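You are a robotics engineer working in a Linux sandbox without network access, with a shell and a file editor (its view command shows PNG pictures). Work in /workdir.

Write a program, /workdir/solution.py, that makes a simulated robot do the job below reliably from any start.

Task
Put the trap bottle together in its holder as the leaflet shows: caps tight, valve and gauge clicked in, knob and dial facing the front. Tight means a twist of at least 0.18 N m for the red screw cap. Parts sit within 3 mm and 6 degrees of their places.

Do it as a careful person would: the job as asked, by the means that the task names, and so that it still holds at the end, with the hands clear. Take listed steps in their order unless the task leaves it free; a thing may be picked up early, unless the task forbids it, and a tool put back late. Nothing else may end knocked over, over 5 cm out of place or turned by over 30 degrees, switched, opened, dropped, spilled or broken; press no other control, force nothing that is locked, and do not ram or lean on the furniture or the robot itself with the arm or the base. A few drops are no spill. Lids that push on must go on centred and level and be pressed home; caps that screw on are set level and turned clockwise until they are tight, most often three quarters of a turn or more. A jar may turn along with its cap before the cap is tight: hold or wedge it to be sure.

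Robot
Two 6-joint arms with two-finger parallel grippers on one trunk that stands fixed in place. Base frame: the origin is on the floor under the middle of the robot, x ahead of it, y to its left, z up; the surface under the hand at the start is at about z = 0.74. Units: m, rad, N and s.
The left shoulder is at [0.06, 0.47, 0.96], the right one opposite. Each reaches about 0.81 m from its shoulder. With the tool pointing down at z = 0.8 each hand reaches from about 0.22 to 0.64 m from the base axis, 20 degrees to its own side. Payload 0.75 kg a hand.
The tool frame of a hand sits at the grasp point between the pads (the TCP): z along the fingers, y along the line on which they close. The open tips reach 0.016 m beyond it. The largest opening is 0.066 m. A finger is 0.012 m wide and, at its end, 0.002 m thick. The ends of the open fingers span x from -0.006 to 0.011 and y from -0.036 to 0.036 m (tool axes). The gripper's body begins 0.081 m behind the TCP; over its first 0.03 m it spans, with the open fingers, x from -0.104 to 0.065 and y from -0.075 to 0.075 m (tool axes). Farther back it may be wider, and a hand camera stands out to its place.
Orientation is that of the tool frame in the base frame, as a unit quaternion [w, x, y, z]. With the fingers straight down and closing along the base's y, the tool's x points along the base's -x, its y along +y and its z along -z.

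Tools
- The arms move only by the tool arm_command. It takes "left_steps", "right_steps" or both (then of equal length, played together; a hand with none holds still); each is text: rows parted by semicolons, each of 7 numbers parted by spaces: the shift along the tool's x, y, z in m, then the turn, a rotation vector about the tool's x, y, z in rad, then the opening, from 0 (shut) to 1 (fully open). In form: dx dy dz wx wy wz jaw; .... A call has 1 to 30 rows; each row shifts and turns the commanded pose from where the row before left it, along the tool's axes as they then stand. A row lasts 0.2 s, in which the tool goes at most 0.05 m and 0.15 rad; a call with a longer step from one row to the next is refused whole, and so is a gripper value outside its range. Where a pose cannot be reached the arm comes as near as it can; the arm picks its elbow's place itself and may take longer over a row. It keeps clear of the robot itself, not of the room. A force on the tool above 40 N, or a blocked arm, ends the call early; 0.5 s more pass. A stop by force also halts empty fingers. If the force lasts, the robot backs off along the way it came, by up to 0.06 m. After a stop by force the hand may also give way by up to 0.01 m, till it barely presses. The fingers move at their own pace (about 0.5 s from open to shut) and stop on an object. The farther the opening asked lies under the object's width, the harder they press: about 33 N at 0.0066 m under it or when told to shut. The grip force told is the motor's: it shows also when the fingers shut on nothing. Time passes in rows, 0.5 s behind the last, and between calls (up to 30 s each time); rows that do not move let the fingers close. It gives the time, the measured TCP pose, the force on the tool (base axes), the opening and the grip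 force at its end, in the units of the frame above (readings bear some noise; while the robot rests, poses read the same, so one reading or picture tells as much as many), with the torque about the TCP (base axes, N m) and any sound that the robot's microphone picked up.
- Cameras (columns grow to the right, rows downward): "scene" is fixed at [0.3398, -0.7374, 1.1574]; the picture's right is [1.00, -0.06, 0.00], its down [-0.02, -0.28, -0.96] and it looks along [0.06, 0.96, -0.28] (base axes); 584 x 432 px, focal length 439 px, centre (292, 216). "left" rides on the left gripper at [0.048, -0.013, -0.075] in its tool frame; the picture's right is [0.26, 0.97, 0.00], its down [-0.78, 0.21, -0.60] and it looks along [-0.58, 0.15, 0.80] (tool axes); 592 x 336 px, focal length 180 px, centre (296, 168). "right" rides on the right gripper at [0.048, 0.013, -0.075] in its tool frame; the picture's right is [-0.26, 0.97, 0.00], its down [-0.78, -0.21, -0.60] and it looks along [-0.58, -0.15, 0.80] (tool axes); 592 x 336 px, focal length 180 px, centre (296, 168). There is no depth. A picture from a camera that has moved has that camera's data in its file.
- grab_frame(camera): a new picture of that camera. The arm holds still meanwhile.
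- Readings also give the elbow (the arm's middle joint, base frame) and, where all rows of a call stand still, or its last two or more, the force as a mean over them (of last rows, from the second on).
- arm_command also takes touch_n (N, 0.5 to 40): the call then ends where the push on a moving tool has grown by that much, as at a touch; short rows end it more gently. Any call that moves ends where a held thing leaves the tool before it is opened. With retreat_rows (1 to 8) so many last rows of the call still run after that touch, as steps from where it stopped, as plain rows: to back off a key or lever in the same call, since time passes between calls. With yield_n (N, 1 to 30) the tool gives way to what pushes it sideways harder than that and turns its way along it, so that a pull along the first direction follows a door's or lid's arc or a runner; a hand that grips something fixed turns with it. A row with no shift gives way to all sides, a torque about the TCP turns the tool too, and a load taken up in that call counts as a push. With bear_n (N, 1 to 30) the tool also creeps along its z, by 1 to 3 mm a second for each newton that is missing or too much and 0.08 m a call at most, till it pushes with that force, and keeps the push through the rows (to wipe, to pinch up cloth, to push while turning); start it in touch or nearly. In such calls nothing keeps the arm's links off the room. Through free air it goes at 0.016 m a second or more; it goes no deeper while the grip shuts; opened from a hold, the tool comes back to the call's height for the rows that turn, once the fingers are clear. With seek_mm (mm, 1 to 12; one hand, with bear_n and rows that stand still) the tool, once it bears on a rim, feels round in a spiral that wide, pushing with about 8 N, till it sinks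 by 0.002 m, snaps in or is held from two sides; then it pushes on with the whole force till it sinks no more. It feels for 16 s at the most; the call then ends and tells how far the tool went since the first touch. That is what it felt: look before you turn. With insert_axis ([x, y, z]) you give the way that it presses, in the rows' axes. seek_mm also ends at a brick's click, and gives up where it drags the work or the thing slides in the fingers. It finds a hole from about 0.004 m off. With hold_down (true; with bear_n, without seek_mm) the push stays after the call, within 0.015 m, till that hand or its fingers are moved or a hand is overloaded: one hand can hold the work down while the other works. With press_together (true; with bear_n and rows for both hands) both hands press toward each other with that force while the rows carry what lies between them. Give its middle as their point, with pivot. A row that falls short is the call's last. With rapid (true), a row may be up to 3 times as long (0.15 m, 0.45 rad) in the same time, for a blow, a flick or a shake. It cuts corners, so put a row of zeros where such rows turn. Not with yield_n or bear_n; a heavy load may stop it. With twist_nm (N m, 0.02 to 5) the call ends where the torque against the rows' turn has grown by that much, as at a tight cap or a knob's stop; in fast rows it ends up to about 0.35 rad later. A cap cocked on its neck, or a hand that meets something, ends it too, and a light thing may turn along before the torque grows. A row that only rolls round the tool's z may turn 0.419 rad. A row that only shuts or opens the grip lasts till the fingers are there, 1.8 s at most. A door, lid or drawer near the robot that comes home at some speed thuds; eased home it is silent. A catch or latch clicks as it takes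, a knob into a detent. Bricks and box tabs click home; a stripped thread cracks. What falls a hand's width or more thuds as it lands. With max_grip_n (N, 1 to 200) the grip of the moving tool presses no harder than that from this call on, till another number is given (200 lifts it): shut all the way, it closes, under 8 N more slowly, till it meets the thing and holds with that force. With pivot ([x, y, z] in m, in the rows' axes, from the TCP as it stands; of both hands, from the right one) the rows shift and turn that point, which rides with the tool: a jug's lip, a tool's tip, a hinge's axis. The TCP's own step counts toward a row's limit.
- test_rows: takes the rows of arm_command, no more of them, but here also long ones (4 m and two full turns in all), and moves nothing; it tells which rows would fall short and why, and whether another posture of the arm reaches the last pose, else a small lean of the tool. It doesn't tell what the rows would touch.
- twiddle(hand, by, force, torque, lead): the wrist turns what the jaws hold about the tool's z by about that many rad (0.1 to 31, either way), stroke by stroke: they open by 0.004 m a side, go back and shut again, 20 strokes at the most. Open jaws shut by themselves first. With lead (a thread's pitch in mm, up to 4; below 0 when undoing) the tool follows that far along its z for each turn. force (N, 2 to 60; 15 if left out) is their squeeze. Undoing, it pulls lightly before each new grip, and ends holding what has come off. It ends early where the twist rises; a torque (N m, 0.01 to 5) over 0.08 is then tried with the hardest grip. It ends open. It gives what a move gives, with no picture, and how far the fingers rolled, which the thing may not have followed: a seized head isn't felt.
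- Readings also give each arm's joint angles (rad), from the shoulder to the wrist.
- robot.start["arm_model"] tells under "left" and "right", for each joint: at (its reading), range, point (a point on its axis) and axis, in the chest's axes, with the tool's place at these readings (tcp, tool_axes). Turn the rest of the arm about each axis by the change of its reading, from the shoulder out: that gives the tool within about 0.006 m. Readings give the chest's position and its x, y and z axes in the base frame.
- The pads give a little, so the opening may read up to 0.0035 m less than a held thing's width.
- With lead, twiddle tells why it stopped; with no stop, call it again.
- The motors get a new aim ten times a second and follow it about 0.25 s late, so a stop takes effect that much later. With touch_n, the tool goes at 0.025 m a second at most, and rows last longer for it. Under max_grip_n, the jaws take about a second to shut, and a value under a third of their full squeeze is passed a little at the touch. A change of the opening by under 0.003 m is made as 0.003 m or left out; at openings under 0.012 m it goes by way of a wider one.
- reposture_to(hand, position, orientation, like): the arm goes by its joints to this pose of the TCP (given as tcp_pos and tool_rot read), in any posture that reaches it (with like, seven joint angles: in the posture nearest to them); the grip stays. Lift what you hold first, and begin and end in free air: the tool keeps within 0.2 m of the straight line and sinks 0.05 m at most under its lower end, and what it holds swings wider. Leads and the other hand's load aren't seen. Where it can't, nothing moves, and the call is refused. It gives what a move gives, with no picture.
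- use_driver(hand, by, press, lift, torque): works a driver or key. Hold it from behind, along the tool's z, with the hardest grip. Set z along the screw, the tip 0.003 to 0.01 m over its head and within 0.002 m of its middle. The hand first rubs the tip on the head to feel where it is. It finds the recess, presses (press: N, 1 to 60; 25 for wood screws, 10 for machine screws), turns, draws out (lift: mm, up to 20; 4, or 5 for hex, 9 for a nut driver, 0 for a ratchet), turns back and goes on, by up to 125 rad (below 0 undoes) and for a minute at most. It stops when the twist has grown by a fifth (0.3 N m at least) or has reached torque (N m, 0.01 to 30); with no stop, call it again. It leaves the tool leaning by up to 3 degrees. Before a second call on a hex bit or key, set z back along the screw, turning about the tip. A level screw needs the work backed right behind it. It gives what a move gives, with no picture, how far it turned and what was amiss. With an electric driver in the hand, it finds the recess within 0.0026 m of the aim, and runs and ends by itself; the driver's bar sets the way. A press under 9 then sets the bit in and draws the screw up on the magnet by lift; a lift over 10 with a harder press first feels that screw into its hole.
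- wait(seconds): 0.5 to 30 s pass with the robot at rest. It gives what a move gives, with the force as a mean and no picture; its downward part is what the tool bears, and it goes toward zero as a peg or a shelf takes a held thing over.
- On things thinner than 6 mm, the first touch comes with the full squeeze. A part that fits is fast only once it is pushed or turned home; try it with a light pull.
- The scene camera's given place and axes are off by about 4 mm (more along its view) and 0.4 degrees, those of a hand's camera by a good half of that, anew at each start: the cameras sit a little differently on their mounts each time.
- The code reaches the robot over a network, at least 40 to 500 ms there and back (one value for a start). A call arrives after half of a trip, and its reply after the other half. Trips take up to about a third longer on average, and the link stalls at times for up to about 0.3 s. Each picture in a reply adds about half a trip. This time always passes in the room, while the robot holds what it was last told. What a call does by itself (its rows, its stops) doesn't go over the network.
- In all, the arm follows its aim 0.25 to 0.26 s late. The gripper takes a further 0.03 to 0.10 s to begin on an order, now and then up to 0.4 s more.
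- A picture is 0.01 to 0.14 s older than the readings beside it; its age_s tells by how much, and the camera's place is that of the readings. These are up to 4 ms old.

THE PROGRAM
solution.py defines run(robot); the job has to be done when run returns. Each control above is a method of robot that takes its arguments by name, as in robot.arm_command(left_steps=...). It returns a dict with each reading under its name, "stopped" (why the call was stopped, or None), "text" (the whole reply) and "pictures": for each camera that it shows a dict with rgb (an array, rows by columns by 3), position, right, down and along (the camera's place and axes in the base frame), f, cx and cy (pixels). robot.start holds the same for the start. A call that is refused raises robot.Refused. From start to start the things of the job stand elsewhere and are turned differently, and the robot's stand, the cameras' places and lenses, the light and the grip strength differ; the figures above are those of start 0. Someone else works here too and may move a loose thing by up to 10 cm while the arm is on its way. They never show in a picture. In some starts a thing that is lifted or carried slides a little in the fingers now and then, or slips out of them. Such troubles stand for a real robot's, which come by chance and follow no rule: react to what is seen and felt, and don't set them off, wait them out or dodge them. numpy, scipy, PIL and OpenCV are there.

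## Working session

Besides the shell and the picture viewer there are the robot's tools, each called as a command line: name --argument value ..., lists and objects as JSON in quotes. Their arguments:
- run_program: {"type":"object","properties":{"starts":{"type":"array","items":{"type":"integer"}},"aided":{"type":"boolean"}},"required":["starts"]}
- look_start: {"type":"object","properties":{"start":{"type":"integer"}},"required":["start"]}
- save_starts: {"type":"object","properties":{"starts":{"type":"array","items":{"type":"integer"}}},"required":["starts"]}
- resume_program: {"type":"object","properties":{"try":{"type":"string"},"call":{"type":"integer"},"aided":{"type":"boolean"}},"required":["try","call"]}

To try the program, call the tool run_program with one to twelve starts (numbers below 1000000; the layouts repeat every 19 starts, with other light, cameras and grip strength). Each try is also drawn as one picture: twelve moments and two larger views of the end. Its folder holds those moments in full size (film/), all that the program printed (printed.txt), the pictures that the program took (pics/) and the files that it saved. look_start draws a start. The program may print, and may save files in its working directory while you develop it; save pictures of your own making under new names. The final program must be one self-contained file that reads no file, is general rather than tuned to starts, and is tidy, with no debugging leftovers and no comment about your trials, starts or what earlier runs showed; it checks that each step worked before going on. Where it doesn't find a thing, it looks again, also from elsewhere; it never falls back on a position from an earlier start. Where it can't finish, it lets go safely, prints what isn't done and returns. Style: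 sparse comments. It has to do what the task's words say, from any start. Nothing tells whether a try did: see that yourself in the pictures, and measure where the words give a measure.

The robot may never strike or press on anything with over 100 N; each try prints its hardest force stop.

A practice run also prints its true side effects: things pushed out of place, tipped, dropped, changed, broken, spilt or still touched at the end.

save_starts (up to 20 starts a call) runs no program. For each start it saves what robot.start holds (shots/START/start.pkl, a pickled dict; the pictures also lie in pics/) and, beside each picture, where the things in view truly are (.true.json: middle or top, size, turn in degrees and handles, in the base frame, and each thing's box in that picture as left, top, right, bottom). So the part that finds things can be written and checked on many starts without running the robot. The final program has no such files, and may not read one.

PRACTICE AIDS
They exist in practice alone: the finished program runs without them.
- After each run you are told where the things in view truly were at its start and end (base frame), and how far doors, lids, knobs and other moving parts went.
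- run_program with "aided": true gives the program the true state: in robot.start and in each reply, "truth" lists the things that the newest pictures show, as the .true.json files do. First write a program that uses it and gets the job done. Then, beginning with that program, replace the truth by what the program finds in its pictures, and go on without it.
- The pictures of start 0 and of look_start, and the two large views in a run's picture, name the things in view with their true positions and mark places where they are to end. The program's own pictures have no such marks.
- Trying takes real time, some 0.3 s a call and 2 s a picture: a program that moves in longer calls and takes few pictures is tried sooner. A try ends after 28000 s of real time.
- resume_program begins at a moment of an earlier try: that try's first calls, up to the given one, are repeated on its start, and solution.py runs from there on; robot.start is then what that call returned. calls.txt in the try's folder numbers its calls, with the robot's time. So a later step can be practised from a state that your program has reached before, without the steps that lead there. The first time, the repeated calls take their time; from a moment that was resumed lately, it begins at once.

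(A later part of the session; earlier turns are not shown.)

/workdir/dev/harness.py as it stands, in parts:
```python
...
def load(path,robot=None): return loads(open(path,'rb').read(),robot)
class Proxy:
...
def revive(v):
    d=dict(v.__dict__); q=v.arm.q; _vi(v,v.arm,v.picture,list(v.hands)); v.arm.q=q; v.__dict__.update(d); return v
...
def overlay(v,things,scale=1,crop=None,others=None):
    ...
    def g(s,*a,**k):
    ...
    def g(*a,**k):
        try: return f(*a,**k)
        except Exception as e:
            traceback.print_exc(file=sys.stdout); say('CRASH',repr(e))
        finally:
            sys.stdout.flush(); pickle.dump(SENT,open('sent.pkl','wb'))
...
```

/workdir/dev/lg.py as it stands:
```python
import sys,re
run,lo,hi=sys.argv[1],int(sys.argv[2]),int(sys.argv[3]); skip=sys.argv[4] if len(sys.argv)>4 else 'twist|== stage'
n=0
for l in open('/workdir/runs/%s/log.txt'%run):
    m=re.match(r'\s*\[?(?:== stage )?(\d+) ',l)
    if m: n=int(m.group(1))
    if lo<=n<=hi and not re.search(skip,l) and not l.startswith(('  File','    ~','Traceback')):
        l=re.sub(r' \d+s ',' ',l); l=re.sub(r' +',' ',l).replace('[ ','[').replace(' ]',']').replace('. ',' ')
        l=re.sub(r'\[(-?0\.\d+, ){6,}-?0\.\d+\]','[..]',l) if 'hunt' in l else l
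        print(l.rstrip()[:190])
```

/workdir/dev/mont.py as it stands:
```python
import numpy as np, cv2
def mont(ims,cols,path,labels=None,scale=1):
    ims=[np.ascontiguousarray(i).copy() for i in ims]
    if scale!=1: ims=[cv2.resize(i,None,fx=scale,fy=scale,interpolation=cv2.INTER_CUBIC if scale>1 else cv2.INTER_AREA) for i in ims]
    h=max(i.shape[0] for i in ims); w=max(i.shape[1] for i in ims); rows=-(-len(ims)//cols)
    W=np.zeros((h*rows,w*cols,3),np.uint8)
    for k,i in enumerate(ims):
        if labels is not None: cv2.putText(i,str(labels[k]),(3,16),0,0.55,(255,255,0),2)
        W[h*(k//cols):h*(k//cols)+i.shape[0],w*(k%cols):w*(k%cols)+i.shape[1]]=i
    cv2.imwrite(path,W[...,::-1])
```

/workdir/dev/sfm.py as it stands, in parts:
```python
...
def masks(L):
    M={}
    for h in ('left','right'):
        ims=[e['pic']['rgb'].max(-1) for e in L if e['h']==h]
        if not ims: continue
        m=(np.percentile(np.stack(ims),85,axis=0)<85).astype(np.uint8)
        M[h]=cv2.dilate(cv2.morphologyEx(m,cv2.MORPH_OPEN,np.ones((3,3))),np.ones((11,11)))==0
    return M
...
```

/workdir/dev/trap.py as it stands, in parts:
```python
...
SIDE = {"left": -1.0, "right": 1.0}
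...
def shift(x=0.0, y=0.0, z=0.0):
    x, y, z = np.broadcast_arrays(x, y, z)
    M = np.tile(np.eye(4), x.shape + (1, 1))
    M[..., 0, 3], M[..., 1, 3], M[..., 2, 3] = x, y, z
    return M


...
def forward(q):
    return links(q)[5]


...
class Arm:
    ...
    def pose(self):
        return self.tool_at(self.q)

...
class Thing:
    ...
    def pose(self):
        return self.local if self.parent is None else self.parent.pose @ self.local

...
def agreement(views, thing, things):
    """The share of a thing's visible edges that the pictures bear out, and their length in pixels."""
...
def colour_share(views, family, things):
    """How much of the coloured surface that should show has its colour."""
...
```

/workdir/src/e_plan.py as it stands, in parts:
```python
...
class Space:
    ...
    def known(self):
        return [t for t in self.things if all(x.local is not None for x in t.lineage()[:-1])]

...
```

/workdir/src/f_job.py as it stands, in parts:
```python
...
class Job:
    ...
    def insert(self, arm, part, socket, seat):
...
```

run_program --starts '[114,115,116,117,118,119,120,121,122,123,124,125]' --aided true

```text
start 114: the program ran to its end; ended at 990 s after 554 calls; force stops 0; side effects: none; picture: runs/032_start114/film.png
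truly, at the start (base frame, m): three-neck bottle middle [0.486, -0.144, 0.81], turned 141.0 degrees; long dip tube middle [0.581, 0.229, 0.833], turned -95.0 degrees; short outlet tube middle [0.577, 0.177, 0.876], turned -95.0 degrees; red screw cap middle [0.328, 0.199, 0.749], turned -49.0 degrees; red screw cap middle [0.393, 0.218, 0.749], turned -49.0 degrees; vent valve middle [0.305, -0.025, 0.782], turned -97.0 degrees; vacuum gauge middle [0.305, -0.091, 0.789], turned -97.0 degrees; fitting block middle [0.309, -0.061, 0.753], turned -97.0 degrees; orange lead middle [0.359, -0.302, 0.743]; orange plug middle [0.451, -0.279, 0.746], turned 90.0 degrees; orange plug middle [0.451, -0.326, 0.746], turned 90.0 degrees; tube stand middle [0.579, 0.203, 0.806], turned -95.0 degrees
truly, at the end (base frame, m): three-neck bottle middle [0.469, 0.09, 0.816], turned -93.0 degrees; long dip tube middle [0.485, 0.126, 0.847], turned -94.0 degrees; short outlet tube middle [0.481, 0.052, 0.89], turned -94.0 degrees; red screw cap middle [0.481, 0.052, 0.883], turned 146.0 degrees; red screw cap middle [0.485, 0.126, 0.883], turned 175.0 degrees; vent valve middle [0.475, 0.089, 0.88], turned -94.0 degrees; vacuum gauge middle [0.484, 0.088, 0.936], turned -92.0 degrees; orange lead middle [0.359, -0.492, 0.743]; orange plug middle [0.451, -0.516, 0.746], turned 90.0 degrees; orange plug middle [0.451, -0.469, 0.746], turned 90.0 degrees; orange lead middle [0.359, -0.397, 0.743]; orange plug middle [0.451, -0.421, 0.746], turned 90.0 degrees; orange plug middle [0.451, -0.374, 0.746], turned 90.0 degrees; orange lead middle [0.359, -0.302, 0.743]; orange plug middle [0.451, -0.326, 0.746], turned 90.0 degrees; cartridge block middle [0.538, 0.685, 0.749], turned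 -90.0 degrees
77 162s TROUBLE the left arm was stopped: stopped in row 9 (left hand): the arm was blocked; the commanded pose is now the measure
done bottle 80
done long tube 39
done short tube 46
210 363s TROUBLE the left cap is not where it was
done left cap 145
done right cap 104
done valve 32
done gauge 61

start 115: the program ran to its end; ended at 923 s after 570 calls; force stops 0; side effects: none; picture: runs/032_start115/film.png
truly, at the start (base frame, m): three-neck bottle middle [0.486, -0.099, 0.81], turned 137.0 degrees; long dip tube middle [0.504, 0.303, 0.833], turned -58.0 degrees; short outlet tube middle [0.532, 0.259, 0.876], turned -58.0 degrees; red screw cap middle [0.394, 0.332, 0.749], turned -144.0 degrees; red screw cap middle [0.407, 0.212, 0.749], turned 112.0 degrees; vent valve middle [0.304, 0.017, 0.782], turned -86.0 degrees; vacuum gauge middle [0.316, -0.047, 0.789], turned -86.0 degrees; fitting block middle [0.314, -0.017, 0.753], turned -86.0 degrees; tube stand middle [0.518, 0.281, 0.806], turned -58.0 degrees; orange lead middle [0.359, -0.302, 0.743]; orange plug middle [0.451, -0.279, 0.746], turned 90.0 degrees; orange plug middle [0.451, -0.325, 0.746], turned 90.0 degrees
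truly, at the end (base frame, m): three-neck bottle middle [0.468, 0.09, 0.816], turned -94.0 degrees; long dip tube middle [0.483, 0.126, 0.847], turned -49.0 degrees; short outlet tube middle [0.479, 0.052, 0.89], turned -48.0 degrees; red screw cap middle [0.483, 0.126, 0.883], turned -99.0 degrees; red screw cap middle [0.479, 0.052, 0.883], turned -164.0 degrees; vent valve middle [0.473, 0.089, 0.879], turned -92.0 degrees; vacuum gauge middle [0.481, 0.089, 0.936], turned -88.0 degrees; orange lead middle [0.359, -0.492, 0.743]; orange plug middle [0.451, -0.515, 0.746], turned 90.0 degrees; orange plug middle [0.451, -0.469, 0.746], turned 90.0 degrees; orange lead middle [0.359, -0.397, 0.743]; orange plug middle [0.451, -0.42, 0.746], turned 90.0 degrees; orange plug middle [0.451, -0.374, 0.746], turned 90.0 degrees; orange lead middle [0.359, -0.302, 0.743]; orange plug middle [0.451, -0.325, 0.746], turned 90.0 degrees; cartridge block middle [0.538, 0.685, 0.749], turned -90.0 degrees
64 134s TROUBLE the bottle is not where it was
104 206s TROUBLE the left arm was stopped: stopped in row 10 (left hand): the arm was blocked; the commanded pose is now the measu
done bottle 102
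done long tube 42
done short tube 44
done left cap 103
done right cap 127
done valve 65
done gauge 40

start 116: the program ran to its end; ended at 1275 s after 677 calls; force stops 0; side effects: wb gauge on the floor; picture: runs/032_start116/film.png
truly, at the start (base frame, m): three-neck bottle middle [0.599, -0.196, 0.81], turned 170.0 degrees; long dip tube middle [0.516, 0.19, 0.833], turned -85.0 degrees; short outlet tube middle [0.521, 0.139, 0.876], turned -85.0 degrees; red screw cap middle [0.404, 0.186, 0.749], turned -126.0 degrees; red screw cap middle [0.36, 0.005, 0.749], turned -18.0 degrees; vent valve middle [0.337, -0.096, 0.782], turned -87.0 degrees; vacuum gauge middle [0.348, -0.161, 0.789], turned -87.0 degrees; yellow vial middle [0.51, 0.715, 0.774], turned -90.0 degrees; fitting block middle [0.347, -0.131, 0.753], turned -87.0 degrees; blue vial middle [0.562, 0.715, 0.774], turned -90.0 degrees; vial block middle [0.588, 0.715, 0.749], turned -90.0 degrees; tap block middle [0.588, 0.65, 0.749], turned -90.0 degrees; red vial middle [0.614, 0.715, 0.774], turned -90.0 degrees; cartridge block middle [0.588, 0.585, 0.749], turned -90.0 degrees; valve part block middle [0.498, 0.9, 0.749], turned -90.0 degrees; orange lead middle [0.409, -0.402, 0.743]
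truly, at the end (base frame, m): three-neck bottle middle [0.519, -0.011, 0.816], turned -94.0 degrees; long dip tube middle [0.535, 0.025, 0.847], turned -171.0 degrees; short outlet tube middle [0.53, -0.048, 0.89], turned -34.0 degrees; red screw cap middle [0.535, 0.025, 0.883], turned 161.0 degrees; red screw cap middle [0.53, -0.048, 0.883], turned 174.0 degrees; vent valve middle [0.524, -0.012, 0.88], turned -89.0 degrees; orange lead middle [0.409, -0.592, 0.743]; orange lead middle [0.409, -0.497, 0.743]; orange lead middle [0.409, -0.402, 0.743]; orange plug middle [0.501, -0.569, 0.746], turned 90.0 degrees; orange plug middle [0.501, -0.521, 0.746], turned 90.0 degrees; orange plug middle [0.501, -0.616, 0.746], turned 90.0 degrees; orange plug middle [0.501, -0.474, 0.746], turned 90.0 degrees; yellow vial middle [0.51, 0.715, 0.774], turned -90.0 degrees; orange plug middle [0.501, -0.426, 0.746], turned 90.0 degrees; orange plug middle [0.501, -0.379, 0.746], turned 90.0 degrees
done bottle 50
done long tube 72
done short tube 46
212 299s TROUBLE the left cap is not where it was
done left cap 138
done right cap 101
done valve 41
497 813s TROUBLE the right arm was stopped: stopped in row 4 (right hand): the held thing left the tool; the commanded pose is now
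594 1048s TROUBLE the gauge is nowhere to be seen
672 1238s GAVE UP gauge Failed('the gauge is nowhere to be seen')

start 117: the program ran to its end; ended at 832 s after 496 calls; force stops 0; side effects: none; picture: runs/032_start117/film.png
truly, at the start (base frame, m): three-neck bottle middle [0.504, -0.19, 0.81], turned 75.0 degrees; long dip tube middle [0.568, 0.136, 0.833], turned -67.0 degrees; short outlet tube middle [0.588, 0.088, 0.876], turned -67.0 degrees; red screw cap middle [0.477, 0.236, 0.749], turned 33.0 degrees; red screw cap middle [0.374, 0.08, 0.749], turned -108.0 degrees; vent valve middle [0.31, -0.123, 0.782], turned -91.0 degrees; vacuum gauge middle [0.316, -0.188, 0.789], turned -91.0 degrees; fitting block middle [0.317, -0.158, 0.753], turned -91.0 degrees; yellow vial middle [0.46, 0.765, 0.774], turned -90.0 degrees; blue vial middle [0.512, 0.765, 0.774], turned -90.0 degrees; orange lead middle [0.359, -0.352, 0.743]; tap block middle [0.538, 0.7, 0.749], turned -90.0 degrees; red vial middle [0.564, 0.765, 0.774], turned -90.0 degrees; vial block middle [0.538, 0.765, 0.749], turned -90.0 degrees; cartridge block middle [0.538, 0.635, 0.749], turned -90.0 degrees; green vial middle [0.616, 0.765, 0.774], turned -90.0 degrees
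truly, at the end (base frame, m): three-neck bottle middle [0.469, 0.04, 0.816], turned -93.0 degrees; short outlet tube middle [0.48, 0.002, 0.89], turned -92.0 degrees; red screw cap middle [0.485, 0.076, 0.883], turned 59.0 degrees; red screw cap middle [0.48, 0.002, 0.883], turned 94.0 degrees; vent valve middle [0.475, 0.039, 0.88], turned -90.0 degrees; vacuum gauge middle [0.483, 0.04, 0.936], turned -89.0 degrees; orange lead middle [0.359, -0.542, 0.743]; orange lead middle [0.359, -0.447, 0.743]; orange plug middle [0.451, -0.566, 0.746], turned 90.0 degrees; orange plug middle [0.451, -0.519, 0.746], turned 90.0 degrees; orange plug middle [0.451, -0.471, 0.746], turned 90.0 degrees; orange plug middle [0.451, -0.424, 0.746], turned 90.0 degrees; orange lead middle [0.359, -0.352, 0.743]; yellow vial middle [0.46, 0.765, 0.774], turned -90.0 degrees; orange plug middle [0.451, -0.376, 0.746], turned 90.0 degrees; cartridge block middle [0.538, 0.635, 0.749], turned -90.0 degrees
done bottle 62
done long tube 43
done short tube 41
done left cap 94
done right cap 106
done valve 49
done gauge 54

start 118: the program ran to its end; ended at 990 s after 566 calls; force stops 0; side effects: none; picture: runs/032_start118/film.png
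truly, at the start (base frame, m): three-neck bottle middle [0.586, -0.018, 0.81], turned 53.0 degrees; long dip tube middle [0.633, 0.322, 0.833], turned -114.0 degrees; short outlet tube middle [0.611, 0.275, 0.876], turned -114.0 degrees; red screw cap middle [0.436, 0.422, 0.749], turned -99.0 degrees; red screw cap middle [0.467, 0.324, 0.749], turned -103.0 degrees; vent valve middle [0.376, 0.096, 0.782], turned -106.0 degrees; vacuum gauge middle [0.366, 0.031, 0.789], turned -106.0 degrees; fitting block middle [0.374, 0.06, 0.753], turned -106.0 degrees; tube stand middle [0.622, 0.299, 0.806], turned -114.0 degrees; orange lead middle [0.409, -0.202, 0.743]; orange plug middle [0.501, -0.179, 0.746], turned 90.0 degrees; orange plug middle [0.501, -0.226, 0.746], turned 90.0 degrees; orange lead middle [0.409, -0.297, 0.743]
truly, at the end (base frame, m): three-neck bottle middle [0.52, 0.19, 0.816], turned -91.0 degrees; long dip tube middle [0.534, 0.227, 0.847], turned -61.0 degrees; red screw cap middle [0.534, 0.227, 0.883], turned 80.0 degrees; red screw cap middle [0.533, 0.153, 0.883], turned -167.0 degrees; vent valve middle [0.526, 0.189, 0.88], turned -90.0 degrees; vacuum gauge middle [0.534, 0.188, 0.936], turned -89.0 degrees; orange lead middle [0.409, -0.392, 0.743]; orange plug middle [0.501, -0.416, 0.746], turned 90.0 degrees; orange plug middle [0.501, -0.369, 0.746], turned 90.0 degrees; orange lead middle [0.409, -0.297, 0.743]; orange plug middle [0.501, -0.321, 0.746], turned 90.0 degrees; new diaphragm middle [0.437, -0.86, 0.758], turned -90.0 degrees; orange plug middle [0.501, -0.274, 0.746], turned 90.0 degrees
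done bottle 59
done long tube 52
done short tube 49
done left cap 107
done right cap 123
done valve 49
481 843s TROUBLE the block is not where it was
done gauge 80

start 119: the program ran to its end; ended at 806 s after 482 calls; force stops 0; side effects: none; picture: runs/032_start119/film.png
truly, at the start (base frame, m): three-neck bottle middle [0.484, -0.227, 0.81], turned -2.0 degrees; long dip tube middle [0.571, 0.114, 0.833], turned -78.0 degrees; short outlet tube middle [0.582, 0.064, 0.876], turned -78.0 degrees; red screw cap middle [0.452, 0.202, 0.749], turned 38.0 degrees; red screw cap middle [0.349, 0.12, 0.749], turned -97.0 degrees; vent valve middle [0.291, -0.027, 0.782], turned -85.0 degrees; vacuum gauge middle [0.304, -0.091, 0.789], turned -85.0 degrees; tube stand middle [0.577, 0.089, 0.806], turned -78.0 degrees; fitting block middle [0.302, -0.061, 0.753], turned -85.0 degrees; orange lead middle [0.359, -0.352, 0.743]
truly, at the end (base frame, m): three-neck bottle middle [0.468, 0.04, 0.816], turned -93.0 degrees; long dip tube middle [0.483, 0.076, 0.847], turned -94.0 degrees; short outlet tube middle [0.479, 0.002, 0.89], turned -97.0 degrees; red screw cap middle [0.484, 0.076, 0.883], turned -98.0 degrees; red screw cap middle [0.479, 0.002, 0.883], turned 138.0 degrees; vent valve middle [0.473, 0.039, 0.88], turned -91.0 degrees; vacuum gauge middle [0.481, 0.038, 0.936], turned -94.0 degrees; orange lead middle [0.359, -0.542, 0.743]; orange lead middle [0.359, -0.447, 0.743]; orange plug middle [0.451, -0.566, 0.746], turned 90.0 degrees; orange plug middle [0.451, -0.519, 0.746], turned 90.0 degrees; orange plug middle [0.451, -0.471, 0.746], turned 90.0 degrees; orange plug middle [0.451, -0.424, 0.746], turned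 90.0 degrees; orange lead middle [0.359, -0.352, 0.743]; orange plug middle [0.451, -0.376, 0.746], turned 90.0 degrees; yellow vial middle [0.46, 0.765, 0.774], turned -90.0 degrees
done bottle 56
done long tube 40
done short tube 41
done left cap 109
done right cap 115
done valve 36
done gauge 38

start 120: the program ran to its end; ended at 862 s after 529 calls; force stops 0; side effects: none; picture: runs/032_start120/film.png
truly, at the start (base frame, m): three-neck bottle middle [0.443, -0.209, 0.81], turned 14.0 degrees; long dip tube middle [0.54, 0.234, 0.833], turned -79.0 degrees; short outlet tube middle [0.55, 0.183, 0.876], turned -79.0 degrees; red screw cap middle [0.296, 0.21, 0.749], turned -158.0 degrees; red screw cap middle [0.382, 0.181, 0.749], turned -62.0 degrees; vent valve middle [0.361, 0.004, 0.782], turned -92.0 degrees; vacuum gauge middle [0.367, -0.061, 0.789], turned -92.0 degrees; yellow vial middle [0.46, 0.765, 0.774], turned -90.0 degrees; fitting block middle [0.368, -0.031, 0.753], turned -92.0 degrees; blue vial middle [0.512, 0.765, 0.774], turned -90.0 degrees; vial block middle [0.538, 0.765, 0.749], turned -90.0 degrees; tap block middle [0.538, 0.7, 0.749], turned -90.0 degrees; red vial middle [0.564, 0.765, 0.774], turned -90.0 degrees; orange lead middle [0.359, -0.352, 0.743]; cartridge block middle [0.538, 0.635, 0.749], turned -90.0 degrees; orange plug middle [0.451, -0.329, 0.746], turned 90.0 degrees
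truly, at the end (base frame, m): three-neck bottle middle [0.467, 0.04, 0.816], turned -93.0 degrees; long dip tube middle [0.483, 0.076, 0.847], turned -63.0 degrees; short outlet tube middle [0.479, 0.002, 0.89], turned -63.0 degrees; red screw cap middle [0.483, 0.076, 0.883], turned 83.0 degrees; red screw cap middle [0.479, 0.002, 0.883], turned 159.0 degrees; vent valve middle [0.473, 0.039, 0.879], turned -91.0 degrees; vacuum gauge middle [0.481, 0.039, 0.936], turned -88.0 degrees; orange lead middle [0.359, -0.542, 0.743]; orange lead middle [0.359, -0.447, 0.743]; orange plug middle [0.451, -0.566, 0.746], turned 90.0 degrees; orange plug middle [0.451, -0.519, 0.746], turned 90.0 degrees; orange plug middle [0.451, -0.471, 0.746], turned 90.0 degrees; orange plug middle [0.451, -0.424, 0.746], turned 90.0 degrees; orange lead middle [0.359, -0.352, 0.743]; orange plug middle [0.451, -0.376, 0.746], turned 90.0 degrees; yellow vial middle [0.46, 0.765, 0.774], turned -90.0 degrees
done bottle 60
done long tube 57
done short tube 50
done left cap 97
done right cap 104
done valve 45
455 730s TROUBLE the block is not where it was
done gauge 68

start 121: the program ran to its end; ended at 808 s after 506 calls; force stops 0; side effects: none; picture: runs/032_start121/film.png
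truly, at the start (base frame, m): three-neck bottle middle [0.444, -0.173, 0.81], turned 2.0 degrees; long dip tube middle [0.597, 0.236, 0.833], turned -103.0 degrees; short outlet tube middle [0.585, 0.185, 0.876], turned -103.0 degrees; red screw cap middle [0.325, 0.256, 0.749], turned -63.0 degrees; red screw cap middle [0.347, 0.109, 0.749], turned -165.0 degrees; vent valve middle [0.312, -0.119, 0.782], turned -102.0 degrees; vacuum gauge middle [0.306, -0.184, 0.789], turned -102.0 degrees; fitting block middle [0.312, -0.155, 0.753], turned -102.0 degrees; yellow vial middle [0.46, 0.765, 0.774], turned -90.0 degrees; blue vial middle [0.512, 0.765, 0.774], turned -90.0 degrees; orange lead middle [0.359, -0.352, 0.743]; tap block middle [0.538, 0.7, 0.749], turned -90.0 degrees; red vial middle [0.564, 0.765, 0.774], turned -90.0 degrees; vial block middle [0.538, 0.765, 0.749], turned -90.0 degrees; orange plug middle [0.451, -0.329, 0.746], turned 90.0 degrees; cartridge block middle [0.538, 0.635, 0.749], turned -90.0 degrees
truly, at the end (base frame, m): three-neck bottle middle [0.469, 0.04, 0.816], turned -93.0 degrees; long dip tube middle [0.484, 0.076, 0.847], turned -94.0 degrees; short outlet tube middle [0.48, 0.002, 0.89], turned -95.0 degrees; red screw cap middle [0.485, 0.076, 0.883], turned 165.0 degrees; red screw cap middle [0.48, 0.002, 0.883], turned 106.0 degrees; vent valve middle [0.474, 0.039, 0.879], turned -90.0 degrees; vacuum gauge middle [0.482, 0.039, 0.936], turned -88.0 degrees; orange lead middle [0.359, -0.542, 0.743]; orange lead middle [0.359, -0.447, 0.743]; orange plug middle [0.451, -0.566, 0.746], turned 90.0 degrees; orange plug middle [0.451, -0.519, 0.746], turned 90.0 degrees; orange plug middle [0.451, -0.471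, 0.746], turned 90.0 degrees; orange plug middle [0.451, -0.424, 0.746], turned 90.0 degrees; orange lead middle [0.359, -0.352, 0.743]; cartridge block middle [0.538, 0.635, 0.749], turned -90.0 degrees; yellow vial middle [0.46, 0.765, 0.774], turned -90.0 degrees
done bottle 61
done long tube 47
done short tube 37
done left cap 107
295 457s TROUBLE the right cap is not where it was
done right cap 131
done valve 43
done gauge 33

start 122: the program ran to its end; ended at 858 s after 490 calls; force stops 0; side effects: none; picture: runs/032_start122/film.png
truly, at the start (base frame, m): three-neck bottle middle [0.492, -0.156, 0.81], turned 124.0 degrees; long dip tube middle [0.514, 0.255, 0.833], turned -63.0 degrees; short outlet tube middle [0.538, 0.209, 0.876], turned -63.0 degrees; red screw cap middle [0.403, 0.237, 0.749], turned -87.0 degrees; red screw cap middle [0.341, -0.012, 0.749], turned -113.0 degrees; vent valve middle [0.34, -0.143, 0.782], turned -103.0 degrees; vacuum gauge middle [0.334, -0.208, 0.789], turned -103.0 degrees; yellow vial middle [0.46, 0.765, 0.774], turned -90.0 degrees; fitting block middle [0.34, -0.179, 0.753], turned -103.0 degrees; blue vial middle [0.512, 0.765, 0.774], turned -90.0 degrees; tap block middle [0.538, 0.7, 0.749], turned -90.0 degrees; red vial middle [0.564, 0.765, 0.774], turned -90.0 degrees; cartridge block middle [0.538, 0.635, 0.749], turned -90.0 degrees; vial block middle [0.538, 0.765, 0.749], turned -90.0 degrees; orange lead middle [0.359, -0.352, 0.743]; orange plug middle [0.451, -0.329, 0.746], turned 90.0 degrees
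truly, at the end (base frame, m): three-neck bottle middle [0.467, 0.041, 0.816], turned -92.0 degrees; long dip tube middle [0.481, 0.077, 0.847], turned -47.0 degrees; short outlet tube middle [0.479, 0.003, 0.89], turned -34.0 degrees; red screw cap middle [0.482, 0.077, 0.883], turned -53.0 degrees; red screw cap middle [0.479, 0.003, 0.883], turned 118.0 degrees; vent valve middle [0.472, 0.039, 0.88], turned -90.0 degrees; vacuum gauge middle [0.48, 0.038, 0.936], turned -91.0 degrees; orange lead middle [0.359, -0.542, 0.743]; orange lead middle [0.359, -0.447, 0.743]; orange plug middle [0.451, -0.566, 0.746], turned 90.0 degrees; orange plug middle [0.451, -0.519, 0.746], turned 90.0 degrees; orange plug middle [0.451, -0.471, 0.746], turned 90.0 degrees; orange plug middle [0.451, -0.424, 0.746], turned 90.0 degrees; orange lead middle [0.359, -0.352, 0.743]; cartridge block middle [0.538, 0.635, 0.749], turned -90.0 degrees; yellow vial middle [0.46, 0.765, 0.774], turned -90.0 degrees
done bottle 52
done long tube 49
done short tube 36
done left cap 112
292 505s TROUBLE the right cap is not where it was
done right cap 122
done valve 38
done gauge 34

start 123: the program ran to its end; ended at 1185 s after 655 calls; force stops 0; side effects: none; picture: runs/032_start123/film.png
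truly, at the start (base frame, m): three-neck bottle middle [0.523, -0.042, 0.81], turned -64.0 degrees; long dip tube middle [0.511, 0.332, 0.833], turned -103.0 degrees; short outlet tube middle [0.499, 0.281, 0.876], turned -103.0 degrees; red screw cap middle [0.371, 0.206, 0.749], turned -177.0 degrees; red screw cap middle [0.397, 0.112, 0.749], turned -178.0 degrees; vent valve middle [0.313, -0.002, 0.782], turned -62.0 degrees; vacuum gauge middle [0.35, -0.056, 0.789], turned -62.0 degrees; fitting block middle [0.336, -0.03, 0.753], turned -62.0 degrees; tube stand middle [0.505, 0.307, 0.806], turned -103.0 degrees; orange lead middle [0.359, -0.302, 0.743]; orange plug middle [0.451, -0.279, 0.746], turned 90.0 degrees; orange plug middle [0.451, -0.326, 0.746], turned 90.0 degrees; orange plug middle [0.451, -0.374, 0.746], turned 90.0 degrees; orange lead middle [0.359, -0.397, 0.743]
truly, at the end (base frame, m): three-neck bottle middle [0.467, 0.09, 0.816], turned -93.0 degrees; long dip tube middle [0.482, 0.126, 0.847], turned -98.0 degrees; short outlet tube middle [0.479, 0.052, 0.89], turned -78.0 degrees; red screw cap middle [0.482, 0.126, 0.883], turned -132.0 degrees; red screw cap middle [0.479, 0.052, 0.883], turned -33.0 degrees; vent valve middle [0.473, 0.089, 0.88], turned -90.0 degrees; vacuum gauge middle [0.35, -0.056, 0.789], turned -62.0 degrees; orange lead middle [0.359, -0.492, 0.743]; orange plug middle [0.451, -0.516, 0.746], turned 90.0 degrees; orange plug middle [0.451, -0.469, 0.746], turned 90.0 degrees; orange lead middle [0.359, -0.397, 0.743]; orange plug middle [0.451, -0.421, 0.746], turned 90.0 degrees; orange plug middle [0.451, -0.374, 0.746], turned 90.0 degrees; orange lead middle [0.359, -0.302, 0.743]; tube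 stand middle [0.505, 0.307, 0.806], turned -104.0 degrees; cartridge block middle [0.538, 0.685, 0.749], turned -90.0 degrees
done bottle 48
done long tube 43
done short tube 53
done left cap 110
295 484s TROUBLE the right cap is not where it was
done right cap 124
done valve 58
479 801s TROUBLE the block is not where it was
573 1012s TROUBLE the block is nowhere to be seen
651 1176s GAVE UP gauge Failed('the block is nowhere to be seen')

start 124: the program ran to its end; ended at 841 s after 495 calls; force stops 0; side effects: none; picture: runs/032_start124/film.png
truly, at the start (base frame, m): three-neck bottle middle [0.461, -0.201, 0.81], turned 83.0 degrees; long dip tube middle [0.504, 0.153, 0.833], turned -107.0 degrees; short outlet tube middle [0.489, 0.103, 0.876], turned -107.0 degrees; red screw cap middle [0.347, 0.17, 0.749], turned -111.0 degrees; red screw cap middle [0.35, -0.017, 0.749], turned -177.0 degrees; vent valve middle [0.306, -0.135, 0.782], turned -72.0 degrees; vacuum gauge middle [0.334, -0.194, 0.789], turned -72.0 degrees; yellow vial middle [0.46, 0.665, 0.774], turned -90.0 degrees; blue vial middle [0.512, 0.665, 0.774], turned -90.0 degrees; red vial middle [0.564, 0.665, 0.774], turned -90.0 degrees; vial block middle [0.538, 0.665, 0.749], turned -90.0 degrees; tap block middle [0.538, 0.6, 0.749], turned -90.0 degrees; valve part block middle [0.448, 0.85, 0.749], turned -90.0 degrees; cartridge block middle [0.538, 0.535, 0.749], turned -90.0 degrees; green vial middle [0.616, 0.665, 0.774], turned -90.0 degrees; fitting block middle [0.325, -0.166, 0.753], turned -72.0 degrees
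truly, at the end (base frame, m): three-neck bottle middle [0.469, -0.06, 0.816], turned -93.0 degrees; long dip tube middle [0.485, -0.024, 0.847], turned -33.0 degrees; short outlet tube middle [0.481, -0.098, 0.89], turned -94.0 degrees; red screw cap middle [0.485, -0.024, 0.883], turned -41.0 degrees; red screw cap middle [0.481, -0.098, 0.883], turned -10.0 degrees; vent valve middle [0.475, -0.061, 0.88], turned -90.0 degrees; vacuum gauge middle [0.483, -0.061, 0.936], turned -92.0 degrees; orange lead middle [0.359, -0.547, 0.743]; orange lead middle [0.359, -0.642, 0.743]; orange lead middle [0.359, -0.452, 0.743]; yellow vial middle [0.46, 0.665, 0.774], turned -90.0 degrees; orange plug middle [0.451, -0.57, 0.746], turned 90.0 degrees; orange plug middle [0.451, -0.524, 0.746], turned 90.0 degrees; orange plug middle [0.451, -0.619, 0.746], turned 90.0 degrees; orange plug middle [0.451, -0.475, 0.746], turned 90.0 degrees; orange plug middle [0.451, -0.665, 0.746], turned 90.0 degrees
done bottle 41
done long tube 53
done short tube 37
done left cap 127
done right cap 109
done valve 37
done gauge 44

start 125: the program ran to its end; ended at 822 s after 469 calls; force stops 0; side effects: none; picture: runs/032_start125/film.png
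truly, at the start (base frame, m): three-neck bottle middle [0.491, -0.18, 0.81], turned 160.0 degrees; long dip tube middle [0.556, 0.267, 0.833], turned -98.0 degrees; short outlet tube middle [0.548, 0.216, 0.876], turned -98.0 degrees; red screw cap middle [0.305, 0.235, 0.749], turned -95.0 degrees; red screw cap middle [0.396, 0.104, 0.749], turned -179.0 degrees; vent valve middle [0.338, -0.054, 0.782], turned -89.0 degrees; vacuum gauge middle [0.347, -0.119, 0.789], turned -89.0 degrees; fitting block middle [0.347, -0.089, 0.753], turned -89.0 degrees; yellow vial middle [0.46, 0.765, 0.774], turned -90.0 degrees; blue vial middle [0.512, 0.765, 0.774], turned -90.0 degrees; tap block middle [0.538, 0.7, 0.749], turned -90.0 degrees; vial block middle [0.538, 0.765, 0.749], turned -90.0 degrees; red vial middle [0.564, 0.765, 0.774], turned -90.0 degrees; cartridge block middle [0.538, 0.635, 0.749], turned -90.0 degrees; orange lead middle [0.359, -0.352, 0.743]; orange plug middle [0.451, -0.329, 0.746], turned 90.0 degrees
truly, at the end (base frame, m): three-neck bottle middle [0.467, 0.04, 0.816], turned -93.0 degrees; long dip tube middle [0.483, 0.076, 0.847], turned -98.0 degrees; short outlet tube middle [0.479, 0.003, 0.89], turned -66.0 degrees; red screw cap middle [0.483, 0.076, 0.883], turned 135.0 degrees; red screw cap middle [0.479, 0.002, 0.883], turned -86.0 degrees; vent valve middle [0.473, 0.04, 0.88], turned -91.0 degrees; vacuum gauge middle [0.481, 0.04, 0.936], turned -89.0 degrees; orange lead middle [0.359, -0.542, 0.743]; orange lead middle [0.359, -0.447, 0.743]; orange plug middle [0.451, -0.566, 0.746], turned 90.0 degrees; orange plug middle [0.451, -0.519, 0.746], turned 90.0 degrees; orange plug middle [0.451, -0.471, 0.746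], turned 90.0 degrees; orange plug middle [0.451, -0.424, 0.746], turned 90.0 degrees; orange lead middle [0.359, -0.352, 0.743]; orange plug middle [0.451, -0.376, 0.746], turned 90.0 degrees; yellow vial middle [0.46, 0.765, 0.774], turned -90.0 degrees
done bottle 46
done long tube 50
done short tube 46
done left cap 104
done right cap 95
done valve 38
done gauge 43
```

```bash
cd /workdir; grep -h "confirm gauge" runs/032*/log.txt | awk '{print $6,$8}' | tr '\n' ';'; echo; grep -h "confirm valve" runs/032*/log.txt | awk '{print $6,$8}' | tr '\n' ';'; echo; python dev/lg.py 032_start123 470 580 | grep -v hunt | cut -c1-150; python dev/lg.py 032_start116 480 520 | cut -c1-150
```

```text
0.37 0.30;0.46 0.37;0.41 0.28;0.49 0.37;0.55 0.40;0.58 0.46;0.51 0.38;0.57 0.45;0.31 0.23;0.29 0.22;0.41 0.31;0.55 0.41;0.61 0.46;0.34 0.25;0.30 0.22;0.40 0.32;0.47 0.39;0.51 0.42;0.48 0.31;0.51 0.36;0.27 0.19;0.37 0.27;0.43 0.36;0.46 0.31;0.59 0.47;
0.60 0.58;0.64 0.59;0.61 0.55;0.66 0.59;0.60 0.58;0.60 0.57;0.62 0.64;0.65 0.66;0.58 0.53;0.60 0.56;0.66 0.60;0.68 0.66;0.64 0.60;0.66 0.65;0.65 0.64;0.68 0.64;0.60 0.59;0.60 0.59;0.58 0.56;0.65 0.60;0.63 0.64;0.59 0.64;0.66 0.61;0.68 0.66;
 474 locate valve like 0.52 [[0.6, 304.34], [0.55, 270.07]] change [-0.1 0.1 -0.6 2.3 7.1 22.6] off [-0.2 0.1 0.4 2.1 7.2 60.5]
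 truth valve: d[0.5 4.3 -0.5] yaw -89/-90 tilt 0.3/0 | bottle: d[0.9 4.1 0.6] yaw -92/-93 tilt 0.1/0
 474 DONE valve
 474 plan [('left', 'lean 30', 'valve', 'tilt 0')]
 479 confirm gauge like 0.27 own 0.19 moved [-0.2 -0.8 0.1 1.7 -3.4 32.6]
 truth gauge: d[1.8 3.7 0.2] yaw -58/-62 tilt 0.5/0
 479 TROUBLE the block is not where it was
 498 find block [0.27, 0.06, 0.05]
 499 find block [0.27, 0.06, 0.05]
 536 find block [0.25, 0.13, 0.14]
 537 find block [0.25, 0.13, 0.14]
 572 find block [0.26, 0.14, 0.13]
 573 find block [0.26, 0.14, 0.13]
 truth block true [0.336, -0.03, 0.753]
 573 TROUBLE the block is nowhere to be seen
 480 press 11 sunk 7.3 [-1.7 0.4 6.7] [0.7 1.6 9.8]
 [481 790s] heard: snap
 481 press 16 sunk 12.2 [-1.8 0.1 1.7] [2 1.7 16.]
 486 locate valve like 0.49 [[0.57, 243.49], [0.52, 273.04]] change [-0 0.2 -0.4 -18 0.1 15.1] off [-0 0.2 0.6 -18 -0.3 60.9]
 truth valve: d[4 6.5 -0.2] yaw -89/-89 tilt 1.0/1 | bottle: d[3.4 6.7 0.6] yaw -93/-94 tilt 0.2/0
 486 DONE valve
 486 plan [('right', 'lean 60', 'valve', 'tilt 1')]
 490 confirm gauge like 0.55 own 0.40 moved [-0.2 0.5 0.2 0.7 7.2 13.9]
 truth gauge: d[5.6 5 0.4] yaw -84/-87 tilt 0.7/0
 492 confirm gauge like 0.58 own 0.46 moved [-0.4 0.4 0.1 -7.3 0.8 -9.4]
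 truth gauge: d[6.1 4.5 0.5] yaw -84/-87 tilt 0.8/0
 [497 813s] stopped in row 4 (right hand): the held thing left the tool; the commanded pose is now the measured one heard: thud
 497 TROUBLE the right arm was stopped: stopped in row 4 (right hand): the held thing left the tool; the commanded pose is now the measured one
 [498 814s] heard: thud
 498 DROPPED gauge [355.3 -156 800.5]
 520 find gauge [0.05, 0.02, 0.03, 0.09, 0.05, 0.07, 0.03, 0.02]
```

```bash
cd /workdir; for s in 114 116 121 122 123; do grep -B3 -A5 "cap is not where" runs/032_start$s/log.txt | grep "confirm\|truth" | sed 's/  */ /g' | cut -c1-130; echo; done; python dev/lg.py 032_start115 56 106 | cut -c1-150 | grep -v "^ truth"
```

```text
 truth left cap: d[-0.8 2.8 0.7] yaw -35/-49 tilt 0.0/0
 210 363s confirm left cap like 0.01 own 0.01 moved [ 1.5 1.9 0. 0. -0. 0. ]
 truth left cap: d[64.9 19.5 0.7] yaw -35/-49 tilt 0.0/0
 truth left cap: d[-0.8 1.4 0.7] yaw -146/-49 tilt 0.0/0

 truth left cap: d[1.6 5.8 0.7] yaw 145/-126 tilt 0.0/0
 212 299s confirm left cap like 0.01 own 0.01 moved [-5.1 1.7 -0. -0. -0. 0. ]
 truth left cap: d[34.2 41.6 0.7] yaw 145/-119 tilt 0.0/0
 truth left cap: d[2.5 6.1 0.7] yaw -76/-119 tilt 0.0/0

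 truth right cap: d[-2. 4.4 0.7] yaw 145/-165 tilt 0.0/0
 295 457s confirm right cap like -0.01 own -0.01 moved [ 0. -0. -0. -0. 0. 0.]
 truth right cap: d[-50. -61.6 -0.3] yaw 145/-164 tilt 0.0/0
 truth right cap: d[-2.3 5.2 0.7] yaw -146/-165 tilt 0.0/0

 truth right cap: d[-5.5 1.9 0.7] yaw -146/-113 tilt 0.0/0
 292 505s confirm right cap like -0.01 own -0.01 moved [ 0. -0. 0. -0. -0. 0.]
 truth right cap: d[-62.5 64.9 0.7] yaw -146/-111 tilt 0.0/0
 truth right cap: d[-5.3 1.6 0.7] yaw 34/-111 tilt 0.0/0

 295 484s confirm right cap like 0.09 own 0.09 moved [-2.3 -5.8 0. 0. -0. -0. ]
 truth right cap: d[ 4.2 -7.7 0.7] yaw -146/174 tilt 0.0/0
 truth right cap: d[0.9 3.9 0.7] yaw 34/174 tilt 0.0/0

 58 plan [('left', 'lean 48', 'holder', 'tilt 0')]
 62 confirm bottle like 0.26 own 0.26 moved [1.4 3.5 -0 0 -0 46.9]
 64 confirm bottle like 0.09 own 0.09 moved [4 1.2 -0 0 -0 -28.8]
 64 TROUBLE the bottle is not where it was
 85 find bottle [0.25, 0.03]
 85 plan [('left', 'lean 48', 'holder', 'tilt 0')]
 89 confirm bottle like 0.23 own 0.23 moved [-0.2 0.1 0 0 -0 14.3]
 91 confirm bottle like 0.21 own 0.21 moved [-0 0.6 0 0 -0 -2.9]
 103 inspect bottle like 0.20 gap 25.9 [0 0 0.]
 103 plan [('left', 'lean 48', 'holder', 'tilt 0')]
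 [104 206s] stopped in row 10 (left hand): the arm was blocked; the commanded pose is now the measured one
 104 TROUBLE the left arm was stopped: stopped in row 10 (left hand): the arm was blocked; the commanded pose is now the measured one
```

```bash
cd /workdir; python - <<'E'
import sys; sys.path.insert(0,'/workdir/dev')
from harness import *
import glob
np.set_printoptions(precision=0)
for f in sorted(glob.glob('runs/03[12]*/sent.pkl')):
    S=pickle.load(open(f,'rb'))
    for i,s in enumerate(S):
        if 'deliver' in s['caller'][-3:] and 'travel' not in s['caller'] and 'line' not in s['caller'] and s['n']<140 and len(s['aims'])>10:
            sh=shift(0.06,0.47*-SIDE[s['hand']],0.96); p=lambda q:(sh@forward(q))[...,:3,3]*1e3
            blocked=np.abs(s['aims'][-1]-s['aim']).max()>1e-6
            print(f[5:17],s['n'],s['hand'][0],'BLOCK' if blocked else '     ','start',p(s['q0']),'lag',p(s['a0'])-p(s['q0']),'q',s['q0'][1:3]*100,'end lag',p(s['aim'])-p(s['q']),'q',s['q'][1:3]*100, 'aimz',p(s['aims'])[:12:3,2],'endz %.0f'%p(s['q'])[2])
E
```

```text
031_start100 52 r       start [ 481. -216.  869.] lag [12.  6. 36.] q [ 47. 157.] end lag [ 7.  7. 21.] q [ 63. 127.] aimz [896. 902. 902. 893.] endz 871
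031_start100 71 r BLOCK start [ 464. -161.  872.] lag [ 8.  7. 37.] q [ 72. 128.] end lag [ 5.  3. 29.] q [ 56. 143.] aimz [904. 913. 939. 950.] endz 914
031_start100 102 r       start [ 456. -148.  871.] lag [12.  7. 48.] q [ 63. 146.] end lag [10.  6. 47.] q [87. 87.] aimz [913. 939. 960. 961.] endz 904
031_start102 54 r       start [ 444. -164.  872.] lag [ 9. 10. 35.] q [ 49. 153.] end lag [ 9.  4. 21.] q [ 65. 125.] aimz [900. 901. 901. 892.] endz 870
031_start102 74 r       start [ 469. -164.  874.] lag [ 6.  2. 35.] q [ 78. 123.] end lag [ 3.  8. 34.] q [87. 91.] aimz [908. 921. 947. 955.] endz 904
031_start104 58 l       start [534. -36. 870.] lag [ 4. -7. 57.] q [92. 90.] end lag [ 5. -4. 39.] q [ 55. 142.] aimz [933. 967. 963. 958.] endz 918
031_start107 51 r       start [ 481. -198.  875.] lag [11.  5. 35.] q [ 42. 183.] end lag [ 3.  7. 32.] q [90. 80.] aimz [895. 894. 933. 936.] endz 902
031_start110 49 r       start [ 488. -168.  872.] lag [ 9.  6. 38.] q [ 56. 140.] end lag [ 6.  6. 21.] q [ 77. 102.] aimz [903. 905. 897. 898.] endz 877
031_start110 67 r       start [ 502. -163.  865.] lag [ 8.  5. 40.] q [ 82. 108.] end lag [ 7.  4. 32.] q [86. 85.] aimz [900. 915. 940. 947.] endz 918
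031_start95/ 53 r       start [ 475. -151.  872.] lag [10.  6. 37.] q [ 65. 125.] end lag [ 4.  9. 20.] q [ 74. 107.] aimz [903. 905. 905. 905.] endz 872
031_start95/ 77 l BLOCK start [ 458. -107.  866.] lag [  6. -10.  63.] q [96. 82.] end lag [ 6. -9. 45.] q [ 84. 107.] aimz [920. 952. 966. 962.] endz 854
031_start95/ 81 l       start [456. -58. 858.] lag [10. -9. 70.] q [ 84. 105.] end lag [ 7. -1. 57.] q [ 58. 134.] aimz [928. 980. 977. 973.] endz 912
031_start97/ 51 r       start [ 604. -205.  877.] lag [11.  6. 47.] q [ 68. 143.] end lag [ 4.  9. 33.] q [94. 78.] aimz [917. 925. 959. 937.] endz 896
031_start98/ 53 r       start [ 490. -185.  870.] lag [ 9.  8. 38.] q [ 56. 141.] end lag [ 5.  9. 19.] q [ 64. 126.] aimz [892. 893. 892. 892.] endz 872
031_start98/ 74 r       start [ 465. -154.  874.] lag [ 9.  5. 38.] q [ 75. 124.] end lag [ 7.  5. 34.] q [89. 81.] aimz [907. 918. 944. 953.] endz 905
032_start114 53 r       start [ 479. -149.  874.] lag [ 8.  7. 37.] q [ 66. 123.] end lag [ 4.  9. 21.] q [ 75. 105.] aimz [905. 906. 906. 906.] endz 873
032_start114 77 l BLOCK start [ 464. -109.  864.] lag [ 7. -9. 71.] q [99. 77.] end lag [ 8. -9. 53.] q [ 88. 100.] aimz [926. 941. 962. 976.] endz 855
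032_start114 81 l       start [459. -71. 859.] lag [  9. -10.  78.] q [88. 98.] end lag [ 8.  1. 62.] q [ 57. 139.] aimz [937. 966. 986. 985.] endz 914
032_start115 53 r       start [ 475. -100.  868.] lag [11.  6. 42.] q [ 79. 101.] end lag [ 9.  6. 21.] q [ 68. 118.] aimz [914. 908. 908. 909.] endz 872
032_start115 104 l BLOCK start [ 484. -123.  858.] lag [ 8. -8. 80.] q [109.  64.] end lag [10. -7. 61.] q [92. 97.] aimz [930. 934. 955. 978.] endz 855
032_start115 108 l       start [476. -72. 854.] lag [ 12. -10.  91.] q [92. 97.] end lag [ 5.  0. 67.] q [ 59. 139.] aimz [951. 980. 994. 993.] endz 918
032_start116 51 r       start [ 604. -204.  874.] lag [10.  6. 49.] q [ 69. 141.] end lag [ 2.  8. 32.] q [97. 72.] aimz [914. 912. 927. 953.] endz 896
032_start117 49 r       start [ 489. -183.  868.] lag [ 8.  7. 38.] q [ 56. 142.] end lag [ 4. 10. 20.] q [ 64. 127.] aimz [905. 893. 892. 892.] endz 871
032_start117 67 r       start [ 460. -148.  876.] lag [ 9.  5. 36.] q [ 75. 122.] end lag [ 7.  4. 31.] q [89. 81.] aimz [907. 913. 927. 940.] endz 906
032_start118 51 r       start [573. -16. 865.] lag [ 9. 11. 58.] q [90. 94.] end lag [ 3.  8. 28.] q [100.  71.] aimz [912. 920. 919. 918.] endz 875
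032_start118 68 l       start [515.  -6. 867.] lag [ 9. -6. 59.] q [97. 74.] end lag [ 8. -3. 25.] q [ 58. 128.] aimz [922. 939. 962. 967.] endz 921
032_start119 52 r       start [ 482. -214.  872.] lag [11.  7. 34.] q [ 47. 156.] end lag [ 7.  7. 20.] q [ 64. 127.] aimz [901. 901. 901. 901.] endz 871
032_start119 71 r       start [ 463. -161.  870.] lag [ 9.  5. 37.] q [ 73. 127.] end lag [ 7.  5. 32.] q [87. 84.] aimz [901. 903. 916. 931.] endz 910
032_start120 52 r       start [ 439. -199.  873.] lag [ 8.  6. 32.] q [ 65. 125.] end lag [ 6.  8. 22.] q [ 71. 114.] aimz [904. 901. 901. 901.] endz 870
032_start120 73 r       start [ 502. -169.  872.] lag [ 9.  8. 39.] q [ 69. 141.] end lag [ 1.  9. 31.] q [86. 92.] aimz [905. 910. 932. 948.] endz 911
032_start121 51 r       start [ 442. -163.  871.] lag [10.  7. 35.] q [ 49. 153.] end lag [ 9.  3. 20.] q [ 64. 125.] aimz [900. 900. 900. 900.] endz 872
032_start121 70 r       start [ 464. -163.  875.] lag [ 7.  4. 37.] q [ 79. 121.] end lag [ 4.  8. 32.] q [85. 94.] aimz [906. 909. 922. 937.] endz 904
032_start122 52 r       start [ 482. -153.  876.] lag [ 8.  3. 39.] q [ 81. 111.] end lag [ 8.  3. 33.] q [87. 85.] aimz [911. 913. 925. 939.] endz 907
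032_start123 54 l       start [535. -36. 868.] lag [ 8. -9. 63.] q [95. 84.] end lag [ 3. -4. 40.] q [ 56. 139.] aimz [940. 969. 967. 964.] endz 918
032_start124 54 r       start [ 449. -193.  871.] lag [ 8.  4. 34.] q [ 61. 131.] end lag [ 8.  3. 28.] q [80. 83.] aimz [905. 935. 935. 935.] endz 913
032_start125 51 r       start [ 483. -199.  869.] lag [ 9.  9. 33.] q [ 49. 168.] end lag [ 3.  7. 31.] q [87. 85.] aimz [897. 898. 899. 915.] endz 913
```

```bash
cd /workdir/dev; cat > t28.py <<'E'
from harness import *
from mont import mont
import glob
ims=[];L=[]
for d in sorted(glob.glob('/workdir/runs/032*')):
    for f in sorted(glob.glob(d+'/confirm_*.pkl'),key=lambda f:int(f.split('_')[-1][:-4]))[::-1]:
        job,views,part=load(f)
        if part[0].name=='gauge' and part[0].parent.name=='block': last=(job,views,part)
        elif part[0].name=='valve': break
    job,(v,),(g,)=last; revive(v); K=job.space.known()
    print(d[-3:],'colour %.2f'%colour_share([v],[g],K),'edges gauge',np.round(agreement([v],g,K),2),'block',np.round(agreement([v],g.parent,K),2))
    ims.append(overlay(v,K,3,(g.pose[:3,3],33))); 
    m=v.picture['rgb']; v.picture['rgb']=(np.dstack([v.masks['yellow']]*3)*255).astype(np.uint8); ims.append(overlay(v,[],3,(g.pose[:3,3],33))); L+=[d[-3:],'']
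mont(ims,6,'/workdir/v/a.png',L)
E
python t28.py
```

```text
114 colour 0.40 edges gauge [  0.5 232.1] block [  0.8 145.5]
115 colour 0.52 edges gauge [  0.4 204.3] block [  0.8 168.1]
116 colour 0.81 edges gauge [  0.5 229.5] block [  0.8 277.8]
117 colour 0.62 edges gauge [  0.5 216.4] block [  0.8 328.6]
118 colour 0.19 edges gauge [  0.5 168.7] block [  0.8 145. ]
119 colour 0.75 edges gauge [  0.5 220.5] block [  0.8 330.7]
120 colour 0.33 edges gauge [  0.4 220.4] block [  0.8 153.8]
121 colour 0.63 edges gauge [  0.5 220.4] block [  0.8 158.1]
122 colour 0.61 edges gauge [  0.4 213. ] block [  0.8 403.7]
123 colour 0.12 edges gauge [  0.4 221.3] block [  0.8 162.3]
124 colour 0.28 edges gauge [  0.5 218.8] block [  0.8 335. ]
125 colour 0.55 edges gauge [  0.5 225.3] block [  0.8 316.2]
```

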